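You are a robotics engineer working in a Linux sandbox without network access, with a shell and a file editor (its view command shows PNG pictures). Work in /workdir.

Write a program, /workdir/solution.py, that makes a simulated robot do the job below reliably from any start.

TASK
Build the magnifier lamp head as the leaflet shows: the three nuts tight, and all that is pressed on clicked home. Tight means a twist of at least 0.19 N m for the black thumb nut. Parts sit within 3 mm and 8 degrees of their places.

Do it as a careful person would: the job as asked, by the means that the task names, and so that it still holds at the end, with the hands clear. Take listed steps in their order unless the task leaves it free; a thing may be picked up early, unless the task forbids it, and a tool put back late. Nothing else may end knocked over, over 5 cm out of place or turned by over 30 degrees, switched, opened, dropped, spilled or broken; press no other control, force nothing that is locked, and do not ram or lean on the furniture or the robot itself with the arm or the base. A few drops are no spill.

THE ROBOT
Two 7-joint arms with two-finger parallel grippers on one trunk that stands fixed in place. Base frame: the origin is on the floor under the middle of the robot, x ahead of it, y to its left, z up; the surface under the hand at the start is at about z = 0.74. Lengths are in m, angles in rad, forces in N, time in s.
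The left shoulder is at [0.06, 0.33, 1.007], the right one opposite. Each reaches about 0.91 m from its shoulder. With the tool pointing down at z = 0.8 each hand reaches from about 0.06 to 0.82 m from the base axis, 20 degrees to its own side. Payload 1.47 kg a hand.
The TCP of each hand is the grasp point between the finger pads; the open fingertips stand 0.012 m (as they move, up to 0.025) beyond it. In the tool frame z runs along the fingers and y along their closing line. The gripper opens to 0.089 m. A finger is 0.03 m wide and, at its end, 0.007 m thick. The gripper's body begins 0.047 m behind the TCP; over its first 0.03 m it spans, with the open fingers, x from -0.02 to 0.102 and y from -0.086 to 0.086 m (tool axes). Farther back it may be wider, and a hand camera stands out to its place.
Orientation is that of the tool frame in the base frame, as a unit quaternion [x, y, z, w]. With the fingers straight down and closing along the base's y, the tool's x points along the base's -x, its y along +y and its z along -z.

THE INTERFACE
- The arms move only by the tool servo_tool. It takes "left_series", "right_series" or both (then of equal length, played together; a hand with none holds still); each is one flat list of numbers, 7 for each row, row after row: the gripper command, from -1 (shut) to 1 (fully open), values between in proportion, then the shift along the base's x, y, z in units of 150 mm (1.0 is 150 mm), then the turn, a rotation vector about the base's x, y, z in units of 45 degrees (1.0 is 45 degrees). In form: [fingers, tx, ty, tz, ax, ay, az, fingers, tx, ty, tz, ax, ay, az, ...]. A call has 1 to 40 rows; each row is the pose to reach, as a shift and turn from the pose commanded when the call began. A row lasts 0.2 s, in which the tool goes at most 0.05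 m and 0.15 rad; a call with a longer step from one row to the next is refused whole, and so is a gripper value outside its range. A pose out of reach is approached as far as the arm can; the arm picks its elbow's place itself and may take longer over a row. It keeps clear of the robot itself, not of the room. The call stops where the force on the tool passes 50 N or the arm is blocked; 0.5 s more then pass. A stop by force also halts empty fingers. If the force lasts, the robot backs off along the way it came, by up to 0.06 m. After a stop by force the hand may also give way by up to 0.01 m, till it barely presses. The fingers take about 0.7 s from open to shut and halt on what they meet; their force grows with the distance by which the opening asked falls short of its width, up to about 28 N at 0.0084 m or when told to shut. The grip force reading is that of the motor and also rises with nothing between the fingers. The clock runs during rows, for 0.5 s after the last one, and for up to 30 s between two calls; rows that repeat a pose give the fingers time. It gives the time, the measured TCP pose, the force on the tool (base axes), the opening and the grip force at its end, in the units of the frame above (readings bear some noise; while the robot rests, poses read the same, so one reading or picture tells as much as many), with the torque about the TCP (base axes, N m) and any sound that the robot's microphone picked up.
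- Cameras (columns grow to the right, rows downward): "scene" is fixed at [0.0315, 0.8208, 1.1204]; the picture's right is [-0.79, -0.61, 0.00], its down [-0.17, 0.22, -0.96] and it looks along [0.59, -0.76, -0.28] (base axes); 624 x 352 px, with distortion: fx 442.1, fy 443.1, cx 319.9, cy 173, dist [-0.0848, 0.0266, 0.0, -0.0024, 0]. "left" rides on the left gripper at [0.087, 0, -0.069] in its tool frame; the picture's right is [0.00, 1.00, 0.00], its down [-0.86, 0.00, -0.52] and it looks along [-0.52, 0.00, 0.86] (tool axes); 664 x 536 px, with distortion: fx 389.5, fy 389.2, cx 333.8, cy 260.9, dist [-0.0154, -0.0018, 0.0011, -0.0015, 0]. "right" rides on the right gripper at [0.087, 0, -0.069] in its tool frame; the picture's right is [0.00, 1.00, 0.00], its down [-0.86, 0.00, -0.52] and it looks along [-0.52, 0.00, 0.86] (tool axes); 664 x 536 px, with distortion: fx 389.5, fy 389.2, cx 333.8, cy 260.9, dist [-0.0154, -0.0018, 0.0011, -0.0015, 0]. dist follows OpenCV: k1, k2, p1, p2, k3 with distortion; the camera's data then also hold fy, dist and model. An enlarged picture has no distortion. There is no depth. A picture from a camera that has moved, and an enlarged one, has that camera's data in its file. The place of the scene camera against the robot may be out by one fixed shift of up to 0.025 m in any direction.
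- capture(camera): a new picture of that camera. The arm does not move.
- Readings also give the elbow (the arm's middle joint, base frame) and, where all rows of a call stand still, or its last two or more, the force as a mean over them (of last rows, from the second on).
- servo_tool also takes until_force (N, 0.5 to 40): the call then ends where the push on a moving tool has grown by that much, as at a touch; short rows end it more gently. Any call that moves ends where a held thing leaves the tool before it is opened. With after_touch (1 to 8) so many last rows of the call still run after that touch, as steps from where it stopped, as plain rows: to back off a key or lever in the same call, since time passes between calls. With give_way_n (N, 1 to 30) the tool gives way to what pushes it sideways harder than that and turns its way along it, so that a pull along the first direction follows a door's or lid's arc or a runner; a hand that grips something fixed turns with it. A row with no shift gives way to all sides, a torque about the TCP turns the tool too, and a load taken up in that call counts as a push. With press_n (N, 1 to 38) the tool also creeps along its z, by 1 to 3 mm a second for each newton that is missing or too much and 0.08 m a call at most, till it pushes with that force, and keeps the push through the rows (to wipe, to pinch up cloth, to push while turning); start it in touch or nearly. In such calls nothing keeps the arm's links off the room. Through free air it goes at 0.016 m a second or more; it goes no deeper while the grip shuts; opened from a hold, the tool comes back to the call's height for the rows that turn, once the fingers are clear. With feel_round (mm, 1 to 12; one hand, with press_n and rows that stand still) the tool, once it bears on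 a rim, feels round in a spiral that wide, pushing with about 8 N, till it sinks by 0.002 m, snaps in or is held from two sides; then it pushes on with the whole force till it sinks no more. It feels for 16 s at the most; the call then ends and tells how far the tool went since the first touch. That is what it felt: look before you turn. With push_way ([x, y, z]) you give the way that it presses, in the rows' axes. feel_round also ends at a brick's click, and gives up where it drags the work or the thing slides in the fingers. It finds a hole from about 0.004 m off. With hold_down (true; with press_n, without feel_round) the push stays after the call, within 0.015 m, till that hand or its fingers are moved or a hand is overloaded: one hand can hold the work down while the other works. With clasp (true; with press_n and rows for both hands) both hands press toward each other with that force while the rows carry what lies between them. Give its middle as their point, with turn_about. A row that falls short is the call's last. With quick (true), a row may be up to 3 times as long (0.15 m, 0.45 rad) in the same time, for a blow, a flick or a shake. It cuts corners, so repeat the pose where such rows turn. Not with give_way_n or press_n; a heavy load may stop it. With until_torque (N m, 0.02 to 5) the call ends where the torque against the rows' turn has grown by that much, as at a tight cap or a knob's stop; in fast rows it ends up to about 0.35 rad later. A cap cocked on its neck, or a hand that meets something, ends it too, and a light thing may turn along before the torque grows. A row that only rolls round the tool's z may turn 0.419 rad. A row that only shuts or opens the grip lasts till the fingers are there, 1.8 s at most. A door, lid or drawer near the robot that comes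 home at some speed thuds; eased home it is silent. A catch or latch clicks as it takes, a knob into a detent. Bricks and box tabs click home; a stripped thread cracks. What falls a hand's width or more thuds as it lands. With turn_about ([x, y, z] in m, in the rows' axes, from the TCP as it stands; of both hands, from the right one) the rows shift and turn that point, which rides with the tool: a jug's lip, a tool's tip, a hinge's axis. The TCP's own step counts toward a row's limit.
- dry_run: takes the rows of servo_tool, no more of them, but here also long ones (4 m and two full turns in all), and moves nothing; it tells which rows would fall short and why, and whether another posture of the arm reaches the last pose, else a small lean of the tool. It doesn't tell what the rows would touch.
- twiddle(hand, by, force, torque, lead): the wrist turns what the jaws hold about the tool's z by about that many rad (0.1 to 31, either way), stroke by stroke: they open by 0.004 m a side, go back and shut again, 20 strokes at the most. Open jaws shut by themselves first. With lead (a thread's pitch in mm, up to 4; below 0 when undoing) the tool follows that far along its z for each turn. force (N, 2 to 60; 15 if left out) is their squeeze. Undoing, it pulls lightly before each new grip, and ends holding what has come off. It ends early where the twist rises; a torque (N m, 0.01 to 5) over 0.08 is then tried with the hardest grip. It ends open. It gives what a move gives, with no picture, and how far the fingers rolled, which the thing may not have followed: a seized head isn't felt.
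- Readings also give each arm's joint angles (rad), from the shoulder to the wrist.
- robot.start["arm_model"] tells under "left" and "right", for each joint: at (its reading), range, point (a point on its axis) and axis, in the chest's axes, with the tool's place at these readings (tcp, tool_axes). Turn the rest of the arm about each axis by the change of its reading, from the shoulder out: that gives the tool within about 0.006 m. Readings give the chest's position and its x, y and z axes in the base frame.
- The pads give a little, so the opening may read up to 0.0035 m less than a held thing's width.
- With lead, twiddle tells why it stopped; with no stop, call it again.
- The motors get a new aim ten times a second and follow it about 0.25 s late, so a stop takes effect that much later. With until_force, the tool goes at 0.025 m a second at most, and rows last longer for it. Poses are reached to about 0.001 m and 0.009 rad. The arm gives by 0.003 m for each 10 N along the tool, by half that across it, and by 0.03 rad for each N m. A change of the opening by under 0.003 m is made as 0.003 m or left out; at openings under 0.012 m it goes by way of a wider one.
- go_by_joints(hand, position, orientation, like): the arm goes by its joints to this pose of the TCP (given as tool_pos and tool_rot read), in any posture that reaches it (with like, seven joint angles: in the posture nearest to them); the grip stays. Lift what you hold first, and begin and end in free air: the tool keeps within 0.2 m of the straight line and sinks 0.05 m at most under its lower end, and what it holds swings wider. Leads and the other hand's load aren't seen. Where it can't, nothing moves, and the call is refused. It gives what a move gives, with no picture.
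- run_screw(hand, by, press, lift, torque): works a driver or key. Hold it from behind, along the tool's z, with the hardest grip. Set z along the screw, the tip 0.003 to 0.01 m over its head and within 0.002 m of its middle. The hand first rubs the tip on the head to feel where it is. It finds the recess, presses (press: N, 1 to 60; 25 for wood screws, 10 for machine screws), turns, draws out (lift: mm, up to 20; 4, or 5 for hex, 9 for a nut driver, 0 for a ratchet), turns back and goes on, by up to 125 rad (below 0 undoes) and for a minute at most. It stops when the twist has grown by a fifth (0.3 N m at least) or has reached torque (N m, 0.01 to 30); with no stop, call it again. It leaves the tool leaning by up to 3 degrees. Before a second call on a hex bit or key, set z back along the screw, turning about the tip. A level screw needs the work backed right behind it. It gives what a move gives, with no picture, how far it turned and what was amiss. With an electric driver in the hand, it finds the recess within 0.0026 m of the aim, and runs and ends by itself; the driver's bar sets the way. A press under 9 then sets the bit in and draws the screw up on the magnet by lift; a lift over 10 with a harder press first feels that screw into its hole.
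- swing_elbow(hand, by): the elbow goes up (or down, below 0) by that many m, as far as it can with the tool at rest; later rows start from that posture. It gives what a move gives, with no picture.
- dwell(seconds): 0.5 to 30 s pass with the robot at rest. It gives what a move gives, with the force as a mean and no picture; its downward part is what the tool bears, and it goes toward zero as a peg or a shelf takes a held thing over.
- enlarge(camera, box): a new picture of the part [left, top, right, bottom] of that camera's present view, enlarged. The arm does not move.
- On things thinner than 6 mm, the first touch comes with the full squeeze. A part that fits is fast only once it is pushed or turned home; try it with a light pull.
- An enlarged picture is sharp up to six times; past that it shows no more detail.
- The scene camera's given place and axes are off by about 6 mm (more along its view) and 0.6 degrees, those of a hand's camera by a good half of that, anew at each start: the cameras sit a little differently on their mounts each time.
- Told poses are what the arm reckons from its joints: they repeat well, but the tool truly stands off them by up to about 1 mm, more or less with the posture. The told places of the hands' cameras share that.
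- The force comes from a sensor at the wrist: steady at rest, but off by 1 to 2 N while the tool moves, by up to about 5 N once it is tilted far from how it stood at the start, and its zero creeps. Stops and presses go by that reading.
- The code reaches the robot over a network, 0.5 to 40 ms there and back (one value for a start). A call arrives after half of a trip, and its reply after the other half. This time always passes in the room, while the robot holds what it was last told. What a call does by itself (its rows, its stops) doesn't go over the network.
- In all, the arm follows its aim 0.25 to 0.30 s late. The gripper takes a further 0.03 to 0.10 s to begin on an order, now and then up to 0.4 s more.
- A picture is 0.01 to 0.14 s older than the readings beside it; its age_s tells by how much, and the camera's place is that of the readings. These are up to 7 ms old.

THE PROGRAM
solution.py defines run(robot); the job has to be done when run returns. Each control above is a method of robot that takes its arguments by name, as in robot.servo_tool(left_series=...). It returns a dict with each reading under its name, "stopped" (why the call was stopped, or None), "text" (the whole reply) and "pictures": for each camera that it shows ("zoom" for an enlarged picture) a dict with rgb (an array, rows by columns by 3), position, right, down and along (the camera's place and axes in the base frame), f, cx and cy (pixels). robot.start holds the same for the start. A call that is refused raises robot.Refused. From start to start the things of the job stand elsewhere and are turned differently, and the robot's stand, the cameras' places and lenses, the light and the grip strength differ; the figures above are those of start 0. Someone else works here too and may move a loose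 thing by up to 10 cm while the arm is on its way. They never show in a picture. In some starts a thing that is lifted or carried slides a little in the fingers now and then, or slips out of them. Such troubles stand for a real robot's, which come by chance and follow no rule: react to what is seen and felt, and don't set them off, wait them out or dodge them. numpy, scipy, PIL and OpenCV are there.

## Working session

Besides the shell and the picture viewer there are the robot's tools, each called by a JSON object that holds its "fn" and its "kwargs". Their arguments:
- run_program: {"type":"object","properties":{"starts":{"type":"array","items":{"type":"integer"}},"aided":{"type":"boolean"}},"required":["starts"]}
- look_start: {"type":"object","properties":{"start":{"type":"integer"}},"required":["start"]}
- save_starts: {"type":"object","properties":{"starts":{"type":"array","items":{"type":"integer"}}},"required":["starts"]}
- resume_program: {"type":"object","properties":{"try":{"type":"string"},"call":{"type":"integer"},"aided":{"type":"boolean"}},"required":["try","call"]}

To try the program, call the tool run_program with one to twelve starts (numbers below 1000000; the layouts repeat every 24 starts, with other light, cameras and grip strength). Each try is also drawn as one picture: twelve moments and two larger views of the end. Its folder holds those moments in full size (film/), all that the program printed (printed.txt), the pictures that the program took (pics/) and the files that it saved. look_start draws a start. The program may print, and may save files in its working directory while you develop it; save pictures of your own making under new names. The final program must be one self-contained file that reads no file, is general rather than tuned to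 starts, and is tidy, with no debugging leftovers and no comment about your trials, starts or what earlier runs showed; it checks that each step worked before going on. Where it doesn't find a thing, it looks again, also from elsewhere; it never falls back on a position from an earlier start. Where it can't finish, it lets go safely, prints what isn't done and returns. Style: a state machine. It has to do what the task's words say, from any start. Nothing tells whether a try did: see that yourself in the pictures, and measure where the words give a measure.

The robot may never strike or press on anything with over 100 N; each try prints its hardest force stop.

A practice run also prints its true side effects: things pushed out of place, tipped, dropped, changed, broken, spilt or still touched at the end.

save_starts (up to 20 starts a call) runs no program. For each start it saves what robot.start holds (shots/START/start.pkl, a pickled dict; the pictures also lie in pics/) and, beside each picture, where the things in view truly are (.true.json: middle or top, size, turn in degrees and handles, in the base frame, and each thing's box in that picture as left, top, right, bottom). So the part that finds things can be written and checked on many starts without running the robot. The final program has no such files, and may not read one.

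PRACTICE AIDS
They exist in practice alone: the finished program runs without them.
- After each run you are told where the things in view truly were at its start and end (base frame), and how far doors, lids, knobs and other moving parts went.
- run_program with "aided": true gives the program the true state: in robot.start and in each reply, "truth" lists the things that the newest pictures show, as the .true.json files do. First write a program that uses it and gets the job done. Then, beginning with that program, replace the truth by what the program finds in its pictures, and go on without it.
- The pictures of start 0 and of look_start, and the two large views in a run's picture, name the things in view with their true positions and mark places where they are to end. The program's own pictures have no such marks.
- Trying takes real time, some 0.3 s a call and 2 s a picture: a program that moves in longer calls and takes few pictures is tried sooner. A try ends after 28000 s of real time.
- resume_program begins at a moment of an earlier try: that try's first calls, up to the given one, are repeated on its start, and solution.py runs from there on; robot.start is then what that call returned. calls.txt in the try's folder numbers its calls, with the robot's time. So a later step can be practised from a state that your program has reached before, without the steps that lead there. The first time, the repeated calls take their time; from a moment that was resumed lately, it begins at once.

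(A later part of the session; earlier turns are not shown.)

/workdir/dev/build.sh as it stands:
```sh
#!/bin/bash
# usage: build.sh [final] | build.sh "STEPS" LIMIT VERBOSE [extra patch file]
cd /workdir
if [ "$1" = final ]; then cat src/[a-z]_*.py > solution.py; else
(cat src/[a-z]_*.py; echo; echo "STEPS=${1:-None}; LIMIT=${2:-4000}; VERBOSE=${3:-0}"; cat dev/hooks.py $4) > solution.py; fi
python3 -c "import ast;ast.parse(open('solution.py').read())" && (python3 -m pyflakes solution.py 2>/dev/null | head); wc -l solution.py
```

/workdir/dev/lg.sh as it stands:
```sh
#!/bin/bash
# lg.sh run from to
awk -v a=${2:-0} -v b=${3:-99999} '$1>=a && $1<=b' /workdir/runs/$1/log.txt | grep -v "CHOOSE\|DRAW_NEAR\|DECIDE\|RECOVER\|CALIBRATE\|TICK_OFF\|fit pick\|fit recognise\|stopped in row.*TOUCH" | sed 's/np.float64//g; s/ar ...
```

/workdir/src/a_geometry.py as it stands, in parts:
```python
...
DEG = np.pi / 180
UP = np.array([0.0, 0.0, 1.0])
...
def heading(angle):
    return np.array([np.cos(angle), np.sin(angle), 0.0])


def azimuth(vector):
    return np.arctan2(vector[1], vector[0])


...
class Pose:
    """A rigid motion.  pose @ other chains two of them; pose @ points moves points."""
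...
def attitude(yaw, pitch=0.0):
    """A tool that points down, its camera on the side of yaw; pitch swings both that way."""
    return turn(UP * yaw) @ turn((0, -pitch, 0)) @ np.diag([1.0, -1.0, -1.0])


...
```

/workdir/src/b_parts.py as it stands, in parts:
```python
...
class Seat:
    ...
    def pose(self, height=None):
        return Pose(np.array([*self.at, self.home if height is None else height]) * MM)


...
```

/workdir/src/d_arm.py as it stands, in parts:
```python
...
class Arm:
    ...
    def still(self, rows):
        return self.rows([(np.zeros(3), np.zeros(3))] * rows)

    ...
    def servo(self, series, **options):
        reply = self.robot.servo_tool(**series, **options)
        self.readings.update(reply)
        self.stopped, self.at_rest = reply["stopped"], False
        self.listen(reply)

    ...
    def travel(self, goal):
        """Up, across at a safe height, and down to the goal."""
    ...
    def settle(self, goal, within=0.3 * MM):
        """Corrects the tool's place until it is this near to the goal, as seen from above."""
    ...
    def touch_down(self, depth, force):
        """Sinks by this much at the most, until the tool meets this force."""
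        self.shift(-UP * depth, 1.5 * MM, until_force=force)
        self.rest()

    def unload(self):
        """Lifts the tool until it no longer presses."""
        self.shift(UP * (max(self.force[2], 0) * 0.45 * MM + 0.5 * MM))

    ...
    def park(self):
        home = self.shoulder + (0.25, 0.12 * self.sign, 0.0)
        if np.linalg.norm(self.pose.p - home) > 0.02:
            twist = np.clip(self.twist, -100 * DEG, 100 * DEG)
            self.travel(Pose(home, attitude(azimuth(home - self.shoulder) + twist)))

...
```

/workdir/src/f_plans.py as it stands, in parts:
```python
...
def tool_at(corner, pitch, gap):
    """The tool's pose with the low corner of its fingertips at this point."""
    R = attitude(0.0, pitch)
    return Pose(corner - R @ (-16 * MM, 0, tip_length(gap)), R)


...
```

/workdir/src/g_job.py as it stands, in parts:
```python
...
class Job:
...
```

```bash
cd /workdir; dev/lg.sh 020_start0 455 640 230 | grep -v "fit loc" | head -32; echo; dev/lg.sh 020_start2 120 340 230| grep -v "dry" | head -24; echo;  dev/lg.sh 020_start4 215 400 230 | grep -v stock| head -32
```

```text
 460.0 stroke 328.1 False [665.3 56.9 821.2] [-2. -2.2 0.9] 0.02
 472.7 stroke 328.3 False [665. 57.5 820.6] [-2. -1.9 0.8] 0.01
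 487.8 stroke 328.3 False [665.5 57.4 820.5] [-1.6 -1.3 0.5] -0.01
 494.8 #413 l {'until_torque': 0.1} [666.3 59.7 823.6] F [0.7, -0.1, 1.2] Tz -0.01 gap 0.0 stopped in row 10 (left hand): the held thing left the tool; the commanded pose is now the measured one
 498.2 stroke 212.0 True [666.3 59.7 823.6] [ 0.7 -0.1 1.2] -0.01
 499.8 INSPECT thumb nut #414 l tw -55/-62 e 1.16
 509.1 recognise thumb nut [70, 71, 72] (([664.4, 57.7, 792.5]), 0.3, (3.1)) was [665.5 57.7 791.8] TRUE [664. 57. 792.] T0 y-143.0 1.2s
 509.1 INSPECT thumb nut #424 l tw 110/115 e 1.18
 520.8 recognise thumb nut [73, 74, 75] (([472.9, 191.1, 752. ]), 90.0, (91.4)) was [474.1 190.5 755. ] TRUE [473. 191. 752.] T90 y92.0 0.9s
 520.8 plan None 0.0s
 525.5 plan right merit 0.91 w 24 pick [457.8 190.7 775.1] pitch 5 twist 132 spin None rest (([527.7, 314.2, 782.2]), 72, 82) 0.5s
 525.5 INSPECT thumb nut #438 l tw -87/-100 e 1.25
 536.5 recognise thumb nut [76, 77, 78] (([473.2, 191.8, 752. ]), 90.2, (-90.6)) was [472.9 191.1 752. ] TRUE [473. 191. 752.] T90 y92.0 1.0s
 536.5 plan None 0.0s
 536.5 dry right row 6, 7, 8 (row 6: joint 7 at its end (1 is at the shoulder); short by 0.0 m and
 543.4 swing right [-0.0921, -0.307, 1.2618] 107 None
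 544.9 plan left merit 2.75 w 24 pick [468.6 191.7 770.9] pitch -0 twist 20 spin None rest (([674.2, 302.3, 781.2]), 0, 92) 1.1s
 544.9 PICK thumb nut #454 r tw -107/-100 e 1.26
 560.4 SET_DOWN thumb nut #465 l tw 20/20 e 1.30
 571.0 touch 2.5 [674.4 302.8 780.9] [0.2 0.2 0.9] 
 574.4 INSPECT thumb nut #472 l tw 93/93 e 1.22
 582.6 recognise thumb nut [80, 81, 82] (([674.2, 307.1, 762.1]), 90.8, (-0.3)) was [674.3 307. 761.9] TRUE [674. 307. 762.] T90 y-180.0 0.9s
 582.6 plan None 0.0s
 582.6 plan left merit 1.18 w 24 pick [674.2 292.1 785.2] pitch 5 twist -90 spin None rest (([659.4, 310.7, 782.3]), 72, -90) 0.5s
 582.6 PICK thumb nut #484 l tw -99/-115 e 1.20
 586.6 swing left [0.266, 0.3231, 1.221] -92 None
 602.4 SET_DOWN thumb nut #499 l tw -91/-90 e 1.22
 606.1 swing left [0.183, 0.3529, 1.277] -168 None
 616.6 touch 2.5 [659.3 311. 781.8] [ 0. -0.3 1.1] 
 620.1 INSPECT thumb nut #507 l tw -164/-90 e 1.28
 624.9 #509 l {} [671.4 307.4 869.2] F [0.3, 0.1, 1.1] Tz -0.02 gap 0.0883 left hand out of reach, approached as far as the arm can: row 8 (row 8: the arm is stretched; short by 0.001 m and 0.07 rad)
 627.2 TROUBLE the left hand did not get where it was sent

 125.2 recognise yellow bulb unit [26, 27, 28] (([468.4, 435.9, 748.7]), 89.6, (-87.7)) was [470.4 434.8 755. ] TRUE [468. 436. 749.] T90 y89.0 0.5s
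 125.2 plan None 0.0s
 125.2 plan left merit 2.80 w 18 pick [468.1 435.9 767.7] pitch 0 twist -16 spin None rest (([511.1, 306.8, 778. ]), 0, 123) 0.4s
 125.2 PICK yellow bulb unit #100 l tw 115/115 e 1.30
 144.8 SET_DOWN yellow bulb unit #112 l tw -16/-16 e 1.30
 156.3 touch 2.5 [511.2 306.7 777.6] [-0.5 0.2 0.3] 
 159.6 INSPECT yellow bulb unit #119 l tw 124/123 e 1.29
 167.6 recognise yellow bulb unit [30, 31, 32] (([511. , 307. , 758.5]), 88.8, (31.0)) was [511. 307.2 758.7] TRUE [511. 307. 759.] T90 y-150.0 0.5s
 167.6 plan None 0.0s
 167.6 plan left merit 1.58 w 18 pick [519.7 292.1 780.1] pitch -5 twist -52 spin None rest (([494.4, 311.5, 782.1]), 72, -91) 0.4s
 167.6 PICK yellow bulb unit #131 l tw -112/-115 e 1.29
 188.3 SET_DOWN yellow bulb unit #147 l tw -47/-52 e 1.29
 191.7 swing left [0.0451, 0.3319, 1.3039] -167 None
 202.2 touch 2.5 [494.3 311.1 782.1] [-1. 0.4 0.7] 
 205.8 INSPECT yellow bulb unit #155 l tw -167/-91 e 1.30
 210.6 #157 l {} [509.9 306.1 863.2] F [-0.7, 0.4, -0.1] Tz 0.0 gap 0.0888 left hand out of reach, approached as far as the arm can: row 12 (row 12: joint 7 at its end (1 is at the shoulder); short by 0.001 m and 0.175 rad)
 214.1 TROUBLE the left hand did not get where it was sent
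 214.1 SURVEY yellow bulb unit #157 l tw 175/-134 e 0.99
 217.2 swing left [0.2241, 0.2838, 1.251] 102 None
 236.1 swing left [-0.107, 0.3669, 1.2499] -59 None
 256.3 swing right [-0.102, -0.337, 1.2569] 67 None
 261.6 stock [34, 35, 36, 37, 38, 39, 40, 41] cushio(747,-272) magnif(602,-279) clamp (732,-132) neck h(769,138) diffus(726,411) thumb (502,-185) thumb (473,-248) thumb (532,-144) thumb (454,-255) yellow(500,468) yellow(509,307) y
 261.6 INSPECT yellow bulb unit #191 l tw -10/1 e 1.23
 287.4 recognise yellow bulb unit [43, 44, 45] None was [679.5 99.4 767.1] TRUE [567. 191. 759.] T0 y-72.0 0.2s

 218.5 recognise fuse [36, 37, 38] (([ 532.9, -162.6, 759.5]), 0.3, (32.0)) was [ 532.3 -163.3 759.7] TRUE [ 533. -163. 759.] T0 y122.0 0.9s
 218.5 dry left row 6, 7, 8, 9 (row 6: joint 7 at its end (1 is at the shoulder); short by 0.001 m
 218.5 dry left row 6, 7, 8, 9 (row 6: joint 7 at its end (1 is at the shoulder); short by 0.002 m
 218.5 dry left row 6, 7, 8, 9 (row 6: the arm is stretched; short by 0.003 m and 2.391 rad; anoth
 218.5 plan left merit 3.04 w 18 pick [ 532.9 -162.6 787.7] pitch 15 twist -111 spin -180 rest None 0.1s
 218.5 PICK fuse #162 l tw -96/-115 e 1.12
 222.2 swing left [0.2881, 0.1772, 1.122] -101 None
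 236.4 ALIGN fuse #175 l tw -102/-111 e 1.12
 242.1 fit locate [40] 68/73 moved [1.1 0.1 0.6] [-0. -0. -0.6] at [606.6 106.7 750.6]
 245.8 fit see_hold [41] 56/64 moved [-0.4 0.1 0.2] [-0.1 0. 0.3] at [768.9 107.8 782.4]
 245.8 fit see_hold [41] 57/68 moved [-0.1 0. -0.1] [-0. 0.2 0.1] at [769.1 107.8 782.7]
 245.8 fit locate [42] 27/30 moved [0.3 0.2 0.1] [ 0. -0. -0.] at [606.8 106.9 750.7]
 245.8 INSERT fuse #182 l tw 18/22 e 1.13
 256.5 touch 3 [770.7 107.4 800.1] [ 0.1 -0.5 -0.7] height 11.1
 257.4 PRESS fuse #193 l tw 18/22 e 1.12
 262.5 fit locate [43] 192/205 moved [-0.1 0.3 0.1] [ 0. -0. -0.2] at [606.8 107.2 750.7]
 266.2 #201 l {'press_n': 12, 'push_way': [0, 0, -1]} [777.4 106.6 806. ] F [0.4, 0.8, 9.0] Tz 0.05 gap 0.0 
 267.6 #202 l {'press_n': 22, 'push_way': [0, 0, -1]} [778.5 106.5 793.6] F [-1.1, -1.2, 2.0] Tz 0.06 gap 0.0 stopped in row 4 (left hand): the force on the tool passed its limit at 74 N (the readings are from after the stop); the
 269.2 #203 l {'press_n': 31, 'push_way': [0, 0, -1]} [779.3 107. 793.6] F [-21.9, 4.5, 27.1] Tz 0.04 gap 0.0 
 270.6 #204 l {'press_n': 38, 'push_way': [0, 0, -1]} [780.3 106.8 791.8] F [-25.3, 6.2, 34.5] Tz -0.03 gap 0.0 
 274.7 TROUBLE the fuse does not click home
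 277.4 SURVEY fuse #208 l tw 20/25 e 1.17
 320.9 INSPECT fuse #239 l tw 2/-1 e 1.25
 348.6 recognise fuse [53, 54, 55] (([764.1, 108.7, 767.6]), 53.2, (178.4)) was [764.4 108.6 755. ] TRUE [764. 108. 767.] T52 y-90.0 1.2s
 359.4 recognise fuse [56, 57, 58] (([763.9, 108.7, 767.3]), 53.0, (-0.2)) was [761.2 108.4 767.6] TRUE [764. 108. 767.] T52 y-90.0 1.1s
 359.4 plan None 0.0s
 359.4 plan None 0.2s
 359.4 TROUBLE no hand can take the fuse
 359.4 FINISH fuse #260 l tw 110/115 e 1.14
 365.7 swing left [-0.0918, 0.3091, 1.2622] 108 None
```

```bash
cd /workdir; cat > /tmp/patch.py <<'E'
def run(robot):
    job = Job(robot); a = job.arms[0]; job.arms[1].park()
    def say(t): print(t, a.pose.p * 1e3, a.force, (a.stopped or '')[:40])
    a.opening = 0
    g = Pose((0.77, 0.25, 0.90), attitude(0, 24 * DEG)); a.travel(g); a.settle(g); say('air')
    a.servo(a.still(4), press_n=12, push_way=[0, 0, -1]); say('way down')
    a.settle(g); a.servo(a.still(4), press_n=12); say('no way')
    a.settle(g); a.servo(a.still(4), press_n=12, push_way=[-0.5, 0, -1]); say('way in')
    for p, pitch in (((0.70, 0.30), 0), ((0.70, 0.30), 24), ((0.55, 0.13), 0)):
      for mode in ('plain', 'tilted', 'give'):
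        g = tool_at(np.array([p[0]-0.016, p[1], 0.754]), pitch * DEG, 0); a.travel(g); a.settle(g); a.touch_down(0.01, 3); say(f'{mode} {pitch} touch')
        out = heading(azimuth(g.p - a.shoulder))
        for f in (12, 24, 36):
            o = dict(plain=dict(push_way=[0, 0, -1]), tilted=dict(push_way=list(-UP - 0.3 * out)), give=dict(push_way=[0, 0, -1], give_way_n=2))[mode]
            try: a.servo(a.still(4), press_n=f, **o); say(f'   {f}')
            except robot.Refused as e: print(e); break
        a.unload()
    print(a.readings['text'][-400:])
E
dev/build.sh None 900 0 /tmp/patch.py
```

```text
2290 solution.py
```

{"fn": "run_program", "kwargs": {"starts": [0]}}

```text
start 0: the program crashed; ended at 44 s after 37 calls; force stops 0; side effects: lamp board is still touched; picture: runs/021_start0/film.png
truly, at the start (base frame, m): cushion ring middle [0.712, -0.314, 0.754], turned -44.0 degrees; magnifier lens middle [0.526, -0.309, 0.757], turned 35.0 degrees; clamp ring middle [0.741, -0.133, 0.756], turned -90.0 degrees; black thumb nut middle [0.473, 0.191, 0.752], turned 92.0 degrees; black thumb nut middle [0.467, -0.019, 0.747], turned 45.0 degrees; black thumb nut middle [0.567, -0.191, 0.757], turned -98.0 degrees; yellow bulb unit middle [0.539, 0.197, 0.759], turned -90.0 degrees; yellow bulb unit middle [0.626, 0.469, 0.749], turned -40.0 degrees; yellow bulb unit middle [0.502, 0.287, 0.759], turned 111.0 degrees; purple bulb unit middle [0.489, 0.345, 0.759], turned -44.0 degrees; purple bulb unit middle [0.509, 0.425, 0.759], turned 92.0 degrees; purple bulb unit middle [0.552, 0.475, 0.749], turned -154.0 degrees; lamp driver middle [0.612, -0.116, 0.76], turned 119.0 degrees; red plug-in fuse middle [0.669, -0.23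, 0.755], turned -161.0 degrees; neck hood middle [0.769, 0.137, 0.768], turned -90.0 degrees; dimmer knob middle [0.769, -0.021, 0.758], turned -90.0 degrees
truly, at the end (base frame, m): cushion ring middle [0.712, -0.314, 0.754], turned -44.0 degrees; magnifier lens middle [0.526, -0.309, 0.757], turned 35.0 degrees; clamp ring middle [0.741, -0.133, 0.756], turned -90.0 degrees; black thumb nut middle [0.473, 0.191, 0.752], turned 92.0 degrees; black thumb nut middle [0.467, -0.019, 0.747], turned 45.0 degrees; black thumb nut middle [0.567, -0.191, 0.757], turned -98.0 degrees; yellow bulb unit middle [0.539, 0.197, 0.759], turned -90.0 degrees; yellow bulb unit middle [0.626, 0.469, 0.749], turned -40.0 degrees; yellow bulb unit middle [0.502, 0.287, 0.759], turned 111.0 degrees; purple bulb unit middle [0.489, 0.345, 0.759], turned -44.0 degrees; purple bulb unit middle [0.509, 0.425, 0.759], turned 92.0 degrees; purple bulb unit middle [0.552, 0.475, 0.749], turned -154.0 degrees; lamp driver middle [0.612, -0.116, 0.76], turned 119.0 degrees; red plug-in fuse middle [0.669, -0.23, 0.755], turned -161.0 degrees; neck hood middle [0.769, 0.137, 0.768], turned -90.0 degrees; dimmer knob middle [0.769, -0.021, 0.758], turned -90.0 degrees
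air [770.3 249.7 899.7] [-0.2 -0.1  0.4] 
way down [769.7 249.4 880.2] [-0.1 -0.3  0.3] 
no way [777.7 250.6 883.6] [-0.1  0.   0.3] 
way in [760.6 249.4 882.9] [-0.1  0.1  0.5] 
Traceback (most recent call last):
  File "solution.py", line 2283, in run
    g = tool_at(np.array([p[0]-0.016, p[1], 0.754]), pitch * DEG, 0); a.travel(g); a.settle(g); a.touch_down(0.01, 3); say(f'{mode} {pitch} touch')
                                                                                                ~~~~~~~~~~~~^^^^^^^^^
  File "solution.py", line 2225, in g
    t = _time.process_time(); r = f(self, *a, **k); after(self, r, _time.process_time() - t, *a, **k); return r
                                                    ~~~~~^^^^^^^^^^^^^^^^^^^^^^^^^^^^^^^^^^^^^^^^^^^^
  File "solution.py", line 2249, in <lambda>
    _wrap(Arm, 'touch_down', lambda s, r, t, d, f: L('  touch', f, s.pose.p * 1e3, s.force, 'height %.1f' % _J['job'].height() if _J['job'].carrying and _J['state'] == 'INSERT' else ''))
                                                                                                                                  ~~^^^^^^^
KeyError: 'job'
```

```bash
cd /workdir; ls; ls src dev; wc -l src/*; cat src/a_geometry.py src/b_parts.py
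```

```text
dev
lib0.py
lib1.py
mont.py
pics
runs
shots
solution.py
src
start0
dev:
build.sh
cal.pkl
cal0.npy
collect.py
data.py
dims.py
ed.py
geo.py
hooks.py
layouts.py
lg.sh
m1.py
m2.py
m3.py
m4.py
m5.py
mkset.py
set.pkl
show.py
small.pkl
t1.py
t2.py
t3.py
t4.py
t5.py
t6.py
t7.py
t8.py
top.py
tplan.py
trec.py

src:
a_geometry.py
b_parts.py
c_vision.py
d_arm.py
e_bench.py
f_plans.py
g_job.py
  258 src/a_geometry.py
  238 src/b_parts.py
  388 src/c_vision.py
  285 src/d_arm.py
  183 src/e_bench.py
  243 src/f_plans.py
  586 src/g_job.py
 2181 total
"""Builds the magnifier lamp head in the order of its leaflet.

The file runs from the general to the particular: poses and solids, the parts, the cameras and
the fitting of parts to pictures, the arms, what is known of the bench, the choice of grasps,
and last the state machine that does the job.  Lengths are in m unless they are marked MM.
"""
import collections
import enum
import functools
import itertools
from dataclasses import dataclass, field

import cv2
import numpy as np
from scipy.optimize import least_squares
from scipy.spatial.transform import Rotation

MM = 0.001
DEG = np.pi / 180
UP = np.array([0.0, 0.0, 1.0])
TABLE_Z = 0.740
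MAT_Z = 0.750


# ---------------------------------------------------------------------------------------------
# Poses and solids
# ---------------------------------------------------------------------------------------------

def turn(vector):
    return Rotation.from_rotvec(np.asarray(vector, float)).as_matrix()


def turn_vector(matrix):
    return Rotation.from_matrix(matrix).as_rotvec()


def turn_onto(a, b):
    """The smallest turn that takes the unit vector a to b, as a rotation vector."""
    axis = np.cross(a, b)
    sine = np.linalg.norm(axis)
    return (axis / sine if sine > 1e-9 else np.array([1.0, 0, 0])) * np.arctan2(sine, a @ b)


def heading(angle):
    return np.array([np.cos(angle), np.sin(angle), 0.0])


def azimuth(vector):
    return np.arctan2(vector[1], vector[0])


def wrap(angle, period=2 * np.pi):
    return (angle + period / 2) % period - period / 2


def apart(a, b):
    """The distance between two points as seen from above."""
    return float(np.hypot(a[0] - b[0], a[1] - b[1]))


class Pose:
    """A rigid motion.  pose @ other chains two of them; pose @ points moves points."""

    def __init__(self, p=(0, 0, 0), R=np.eye(3)):
        self.p = np.array(p, float)
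        self.R = np.array(R, float)

    def __matmul__(self, other):
        if isinstance(other, Pose):
            return Pose(self.R @ other.p + self.p, self.R @ other.R)
        return np.asarray(other) @ self.R.T + self.p

    def inverse(self):
        return Pose(-self.p @ self.R, self.R.T)

    def shifted(self, by):
        return Pose(self.p + by, self.R)

    def at_height(self, z):
        return Pose((self.p[0], self.p[1], z), self.R)

    def nudged(self, step):
        """Shifted by step[:3] and turned about its origin by step[3:], in the outer axes."""
        return Pose(self.p + step[:3], turn(step[3:]) @ self.R)

    @property
    def yaw(self):
        return azimuth(self.R[:, 0])

    @property
    def tilt(self):
        return float(np.arccos(np.clip(self.R[2, 2], -1, 1)))


def level(p=(0, 0, 0), yaw=0.0):
    return Pose(p, turn(UP * yaw))


def attitude(yaw, pitch=0.0):
    """A tool that points down, its camera on the side of yaw; pitch swings both that way."""
    return turn(UP * yaw) @ turn((0, -pitch, 0)) @ np.diag([1.0, -1.0, -1.0])


def lean_and_yaw(R):
    """Splits a tool's attitude so that R = turn(lean) @ attitude(yaw)."""
    lean = turn_onto(-UP, R[:, 2])
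    return lean, azimuth((turn(-lean) @ R)[:, 0])


def pitch_of(R):
    return float(np.arctan2(R[2, 0], -R[2, 2]))


def slab(start, step, low, high):
    """Where the lines start + t * step enter and leave the span from low to high."""
    step = np.where(np.abs(step) < 1e-9, 1e-9, step)
    a, b = (low - start) / step, (high - start) / step
    return np.minimum(a, b), np.maximum(a, b)


def signed_distance(beyond):
    """The distance from a solid, given how far a point lies beyond each pair of its faces."""
    return np.linalg.norm(np.maximum(beyond, 0), axis=-1) + np.minimum(beyond.max(axis=-1), 0)


class Block:
    """A box between two corners, given in mm."""

    def __init__(self, low, high):
        self.low, self.high = np.minimum(low, high) * MM, np.maximum(low, high) * MM

    def distance(self, points):
        return signed_distance(np.maximum(self.low - points, points - self.high))

    def crossed(self, starts, steps):
        enter, leave = slab(starts, steps, self.low, self.high)
        return np.maximum(enter.max(axis=1), 0) < np.minimum(leave.min(axis=1), 1)

    def skin(self, spacing):
        axes = [np.linspace(a, b, int(np.ceil((b - a) / spacing)) + 1)
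                for a, b in zip(self.low, self.high)]
        points = np.stack(np.meshgrid(*axes), axis=-1).reshape(-1, 3)
        return points[self.distance(points) > -1e-6]

    def lid(self):
        return rectangle(*(0.7 * self.high[:2] / MM), self.high[2] / MM)[:, :3]


class Tube:
    """An upright tube, given in mm; with no inner radius it is a cylinder."""

    def __init__(self, inner, outer, bottom, top, at=(0, 0)):
        self.inner, self.outer = inner * MM, outer * MM
        self.bottom, self.top = bottom * MM, top * MM
        self.at = np.array(at[:2]) * MM

    def distance(self, points):
        r, z = np.linalg.norm(points[..., :2] - self.at, axis=-1), points[..., 2]
        radial = np.maximum(r - self.outer, self.inner - r if self.inner else -1.0)
        return signed_distance(np.stack([radial, np.maximum(z - self.top, self.bottom - z)], -1))

    def crossed(self, starts, steps):
        enter, leave = slab(starts[:, 2], steps[:, 2], self.bottom, self.top)
        start, step = starts[:, :2] - self.at, steps[:, :2]
        square = (step ** 2).sum(axis=1) + 1e-12
        nearest = -(start * step).sum(axis=1) / square
        miss = ((start + nearest[:, None] * step) ** 2).sum(axis=1)
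        outer, inner = (np.sqrt(np.maximum(r ** 2 - miss, 0) / square)
                        for r in (self.outer, self.inner))
        enter = np.maximum(np.maximum(enter, nearest - outer), 0)
        leave = np.minimum(np.minimum(leave, nearest + outer), 1)
        return (enter < leave) & ((enter < nearest - inner) | (leave > nearest + inner))

    def skin(self, spacing):
        count = max(8, int(2 * np.pi * self.outer / spacing))
        return np.concatenate([circle(r / MM, z / MM, self.at / MM, count)[:, :3]
                               for r in {self.inner, self.outer} for z in (self.bottom, self.top)])

    def lid(self):
        return circle((self.inner + self.outer) / 2 / MM, self.top / MM)[:, :3]


def walls(at, half_x, half_y, thickness, top):
    """The four walls round a rectangular bay."""
    (x, y), far_x, far_y = at, half_x + thickness, half_y + thickness
    return [block for side in (1, -1) for block in (
        Block((x + side * half_x, y - far_y, 0), (x + side * far_x, y + far_y, top)),
        Block((x - far_x, y + side * half_y, 0), (x + far_x, y + side * far_y, top)))]


def circle(radius, z, at=(0, 0), count=48, arc=(0, 360)):
    """Rows of a point and its tangent along a level circle that is given in mm."""
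    angles = np.radians(arc[0] + (arc[1] - arc[0]) * (np.arange(count) + 0.5) / count)
    cos, sin, zero = np.cos(angles), np.sin(angles), np.zeros(count)
    return np.column_stack([(at[0] + radius * cos) * MM, (at[1] + radius * sin) * MM,
                            zero + z * MM, -sin, cos, zero])


def segment(a, b, count):
    a, b = np.multiply(a, MM), np.multiply(b, MM)
    along = np.linspace(0.12, 0.88, count)[:, None]
    return np.hstack([a + along * (b - a), np.tile((b - a) / np.linalg.norm(b - a), (count, 1))])


def rectangle(half_x, half_y, z, at=(0, 0), count=8):
    corners = [(at[0] + half_x * i, at[1] + half_y * j, z)
               for i, j in ((1, 1), (-1, 1), (-1, -1), (1, -1), (1, 1))]
    return np.concatenate([segment(a, b, count) for a, b in zip(corners, corners[1:])])


def lathed(*profile):
    """Points on a round thing with this profile of (radius, height) in mm."""
    return np.concatenate([circle(r, z, count=36)[:, :3] for r, z in profile])


def rounded_box(x, y, z, radius):
    """Points on a standing box with rounded edges, given in mm."""
    points = [(np.multiply(corner, np.array([x, y, z]) / 2 - radius) + (0, 0, z / 2)
               + np.multiply(corner, way) / np.linalg.norm(way) * radius) * MM
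              for corner in itertools.product((-1, 1), repeat=3)
              for way in itertools.product((0, 1), repeat=3) if any(way)]
    return np.array(points)


class Shape:
    """Solids, the edges that show on them, and points whose hull gives their outline."""

    def __init__(self, solids, edges=(), hull=None):
        self.solids = solids
        self.edges = np.concatenate([np.zeros((0, 6)), *edges])
        self.hull = hull

    def distance(self, points):
        return np.min([solid.distance(points) for solid in self.solids], axis=0)

    def hides(self, points, eye):
        steps = eye - points
        starts = points + steps * (1 * MM / np.linalg.norm(steps, axis=1, keepdims=True))
        return np.any([solid.crossed(starts, steps) for solid in self.solids], axis=0)

    def skin(self, spacing):
        return np.concatenate([solid.skin(spacing) for solid in self.solids])

    def points(self):
        return self.skin(4 * MM) if self.hull is None else self.hull

    @property
    def height(self):
        return 2 * self.middle[2]

    def middle(self):
        return UP * self.skin(0.05)[:, 2].max() / 2

    def radius(self):
        return float(np.linalg.norm(self.skin(0.05) - self.middle, axis=1).max())


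# ---------------------------------------------------------------------------------------------
# The parts, in mm.  Each stands on its own origin; the housing's neck points along its x.
# ---------------------------------------------------------------------------------------------

STUDS = [60 * heading(angle * DEG)[:2] for angle in (0, 120, 240)]
SOCKETS = [84 * heading(angle * DEG)[:2] for angle in (30, 150, 270, 330, 90, 210)]
DRIVER_BAY, FUSE_BAY, HOOD_SEAT = (131.3, 0), (163.2, 0), (143.4, 0)

HOUSING = Shape(
    [Tube(38.8, 101.1, 0, 8), Tube(97.8, 101.1, 0, 27.9), Tube(46.6, 49, 0, 19.8),
     Block((98, -29, 0), (183, 29, 7.8)), Block((183, -14, 0), (207, 14, 20)),
     *walls(DRIVER_BAY, 13.5, 16.5, 2.4, 14), *walls(FUSE_BAY, 5.4, 9.4, 2.4, 14),
     *(Tube(0, 2.3, 0, 17, (x, y)) for x in (112.1, 174.7) for y in (-18.4, 18.4)),
     *(Tube(9.4, 11.9, 0, 14.5, at) for at in SOCKETS),
     *(Tube(0, 5.9, 0, 28.6, at) for at in STUDS), *(Tube(0, 3, 0, 46, at) for at in STUDS)],
    [circle(101.1, 27.9, count=90), circle(97.8, 27.9, count=90), circle(97.8, 8, count=45),
     circle(38.8, 7.8, count=30), circle(49, 19.9, count=30),
     *(circle(r, z, at, count) for at in SOCKETS
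       for r, z, count in ((11.9, 14.5, 12), (11.9, 8, 16), (9.4, 8, 16), (3.1, 8.1, 10))),
     *(segment((102, y, 7), (183, y, 7), 14) for y in (-28.9, 28.9)),
     *(rectangle(x + wall, y + wall, z, at, 6) for wall, z in ((0, 8), (2.4, 8), (2.4, 14))
       for x, y, at in ((13.5, 16.5, DRIVER_BAY), (5.4, 9.4, FUSE_BAY)))])


@dataclass(frozen=True)
class Paint:
    """A colour: hue and its spread in degrees, and ranges of saturation and of brightness.

    A brightness of 1 is that of the picture as a whole.
    """
    hue: float = 0.0
    spread: float = 181.0
    saturation: tuple = (0.0, 1.0)
    brightness: tuple = (0.0, np.inf)


BLACK = Paint(saturation=(0, 0.3), brightness=(0, 0.6))
PALE = Paint(saturation=(0, 0.25), brightness=(0.7, np.inf))
MAT_BLUE = Paint(213, 20, (0.25, 1))
MAT_RGB = np.array([76.0, 96.0, 121.0])


@dataclass
class Hold:
    """Where two fingers can take a part: between contacts that lie a width apart along an axis."""
    axis: np.ndarray
    width: float
    contacts: np.ndarray


@dataclass(frozen=True)
class Round:
    """The body of a part that is taken across its diameter or by its ends."""
    radius: float
    bottom: float
    top: float

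    def holds(self, up):
        line = np.linspace(self.bottom, self.top, 12)[:, None] * UP * MM
        spins = np.arange(12) * 15 * DEG if up[2] > 0.99 else [azimuth(up) + np.pi / 2]
        end = circle(0.4 * self.radius, self.top / 2, count=12)[:, :3]
        return [*(Hold(heading(spin), 2 * self.radius * MM, line) for spin in spins),
                Hold(UP, self.top * MM, end)]

    def reach(self, corner):
        """The middle between the fingers when the tool's x points along the part's x."""
        return 2 * self.radius * MM, np.array([corner[0], 0, corner[1]]) * MM


@dataclass(frozen=True)
class Box:
    """The body of a part that is taken by two opposite faces."""
    size: tuple

    def holds(self, up):
        size = np.multiply(self.size, MM)
        grid = np.array(list(itertools.product(np.linspace(-0.4, 0.4, 5), repeat=3))) * size
        return [Hold(axis, size[i], grid[grid[:, i] == 0] + UP * size / 2)
                for i, axis in enumerate(np.eye(3))]

    def reach(self, corner):
        return self.size[1] * MM, np.array([corner[0], 0, corner[1]]) * MM


@dataclass(frozen=True)
class Ring:
    """The wall of a part that is pinched: the pads touch it as if it were this thick."""
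    radius: float
    thickness: float
    bottom: float
    top: float

    def holds(self, up):
        patch = np.array([(self.radius, y, z) for y in (-12, 0, 12)
                          for z in np.linspace(self.bottom, self.top, 6)]) * MM
        return [Hold(heading(spin), self.thickness * MM, level(yaw=spin) @ patch)
                for spin in np.arange(24) * 15 * DEG]

    def reach(self, corner):
        return self.thickness * MM, np.array([corner[0], self.radius, corner[1]]) * MM


class Fixing(enum.Enum):
    LAID = enum.auto()
    SCREWED = enum.auto()
    PRESSED = enum.auto()
    PRESSED_BY_BOTH = enum.auto()


@dataclass(frozen=True, eq=False)
class Kind:
    """A kind of part.

    symmetry: how many turns about its z look and fit alike; 0 for a round part.
    grips: ways to hold it while it is put in, as the tool's pitch in degrees and the x and z
    of the fingertips' low corner on the part.
    straddle: the opening of the fingers while they press on its top.
    """
    name: str
    shape: Shape
    paint: Paint
    body: object
    symmetry: int
    grips: tuple
    fixing: Fixing
    straddle: float = 0.0
    letting_go: float = 6 * MM

    @property
    def small(self):
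        return self.shape.radius < 0.03

    @property
    def tilt_allowed(self):
        return (8 if self.small else 3) * DEG


def bulb(name, paint):
    shape = Shape([Tube(0, 9, 0, 18.1)], [circle(6, 18.1, count=24)],
                  lathed((7.8, 0), (9, 1.2), (9, 17.05), (7.95, 18.1), (3, 18.5)))
    grips = (0, -10.5, 9), (0, -21.5, 9), (10, -21, 8), (20, -15, 8)
    return Kind(name, shape, paint, Round(9, 1.2, 17.5), 0, grips, Fixing.PRESSED)


CUSHION = Kind(
    "cushion ring",
    Shape([Tube(39.4, 45.1, 0, 9)], [circle(39.4, 9), circle(39.4, 0)],
          lathed((43.8, 0), (45.08, 1.3), (45.08, 8), (44.1, 9))),
    BLACK, Ring(40.5, 7.6, 0, 9), 0, ((0, -16, 4),), Fixing.LAID)
LENS = Kind(
    "magnifier lens",
    Shape([Tube(40.3, 45.07, 0, 15), Tube(0, 45, 0, 4)], [circle(40.3, 15), circle(45.07, 15)],
          lathed((45.07, 1.5), (45.07, 15))),
    PALE, Ring(41, 6.7, 4, 15), 0, ((0, -16, 8),), Fixing.LAID)
CLAMP = Kind(
    "clamp ring",
    Shape([Tube(40.35, 44.05, 0, 12.5), Tube(40.35, 48.8, 0, 2.4),
           *(Tube(3.55, 9.35, 0, 2.4, at) for at in STUDS)],
          [circle(40.35, 12.5), circle(44.05, 12.5), circle(40.35, 0),
           *(circle(3.55, 2.4, at, 16) for at in STUDS),
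           *(circle(9.35, 2.4, at, 12, (angle - 80, angle + 80))
             for at, angle in zip(STUDS, (0, 120, 240)))]),
    Paint(178, 16, (0.35, 1)), Ring(40.6, 5.6, 2.4, 12.5), 3, ((0, -16, 5),), Fixing.LAID)
NUT = Kind(
    "thumb nut",
    Shape([Tube(0, 12.33, 4.1, 14), Tube(0, 7.33, 0, 4.2)],
          [circle(3.23, 14, count=12), circle(7.33, 0, count=16), circle(12.33, 14, count=24),
           circle(12.33, 4.1, count=24)],
          lathed((7.33, 0), (12.33, 4.1), (12.33, 14))),
    BLACK, Round(12.2, 4.1, 14), 0, ((0, -16, 7),), Fixing.SCREWED)
YELLOW_BULB = bulb("yellow bulb unit", Paint(49, 11, (0.35, 1)))
PURPLE_BULB = bulb("purple bulb unit", Paint(265, 22, (0.2, 1)))
FUSE = Kind(
    "fuse",
    Shape([Block((-5.05, -9, 0), (5.05, 9, 19))],
          [circle(1.5, 19, (0, y), 10) for y in (-5, 5)], rounded_box(10.1, 18, 19, 1.2)),
    Paint(-6, 17, (0.3, 1)), Box((10.1, 18, 19)), 2,
    ((0, -16, 10), (15, -9, 9.5), (25, -8, 9), (35, -7, 8.5)), Fixing.PRESSED)
DRIVER = Kind(
    "lamp driver",
    Shape([Block((-13.05, -16, 0), (13.05, 16, 21.2))],
          [segment((-8, y + side, 21.2), (8, y + side, 21.2), 4)
           for y in (-9, -3, 3, 9) for side in (-1.1, 1.1)], rounded_box(26.1, 32, 21.2, 1.4)),
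    Paint(123, 27, (0.22, 1)), Box((26.1, 32, 21.2)), 2,
    ((0, -16, 11), (15, -11, 9), (25, -10, 8.5)), Fixing.PRESSED)
HOOD = Kind(
    "neck hood",
    Shape([Block((-37.4, -24.5, 0), (37.4, 24.5, 26)), Tube(0, 2.4, 0, 36.4)],
          [rectangle(37.4, 24.5, 26, count=12), rectangle(37.4, 24.5, 0, count=8)]),
    PALE, Box((74.8, 49, 26)), 2, ((0, -16, 12), (15, -14, 9), (25, -12, 7), (35, -10, 6)),
    Fixing.PRESSED, straddle=18 * MM)
KNOB = Kind(
    "dimmer knob",
    Shape([Tube(0, 9, 0, 15.4), Tube(0, 10.64, 0, 13.8)],
          [circle(9, 15.4, count=12), circle(10.64, 13.8, count=24), circle(2.6, 0, count=16)],
          lathed((10.9, 0), (10.64, 13.8), (9, 15.4))),
    Paint(22, 8, (0.6, 1)), Round(10.7, 0.5, 14), 0,
    ((0, -16, 5), (15, -9, 3), (25, -7, 2.5), (35, -6, 2)), Fixing.PRESSED)
DIFFUSER = Kind(
    "diffuser ring",
    Shape([Tube(76, 79, 6, 19), Tube(76, 105, 6, 9), Tube(102, 105, 0, 9)],
          [circle(76, 19, count=72), circle(76, 6, count=72)],
          lathed((105, 0), (105, 7.8), (104, 9))),
    PALE, Ring(76.8, 4.2, 9, 19), 0, ((0, -16, 11.5),), Fixing.PRESSED_BY_BOTH)


@dataclass(frozen=True, eq=False)
class Seat:
    """A part's place in the housing.

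    Its foot first meets something at the height mouth, has surely gone in below the height
    entered, and ends at the height home.
    """
    kind: Kind
    at: tuple
    mouth: float
    entered: float
    home: float

    @property
    def clear_at(self):
        """The height down to which the fingers have to be able to bring it."""
        return self.home if self.kind.fixing is Fixing.PRESSED else self.entered

    def pose(self, height=None):
        return Pose(np.array([*self.at, self.home if height is None else height]) * MM)


LEAFLET = [Seat(CUSHION, (0, 0), 19.8, 18, 8), Seat(LENS, (0, 0), 19.8, 18.6, 17),
           Seat(CLAMP, (0, 0), 46, 36, 32), *(Seat(NUT, at, 46, 43, 34.5) for at in STUDS),
           *(Seat(YELLOW_BULB, at, 14.3, 11.5, 8) for at in SOCKETS[:3]),
           *(Seat(PURPLE_BULB, at, 14.3, 11.5, 8) for at in SOCKETS[3:]),
           Seat(FUSE, FUSE_BAY, 14, 11.5, 8), Seat(DRIVER, DRIVER_BAY, 14, 11.5, 8),
           Seat(HOOD, HOOD_SEAT, 30, 13, 8), Seat(KNOB, HOOD_SEAT, 44.4, 42, 37),
           Seat(DIFFUSER, (0, 0), 28, 26, 22)]
KINDS = list(dict.fromkeys(seat.kind for seat in LEAFLET))
```

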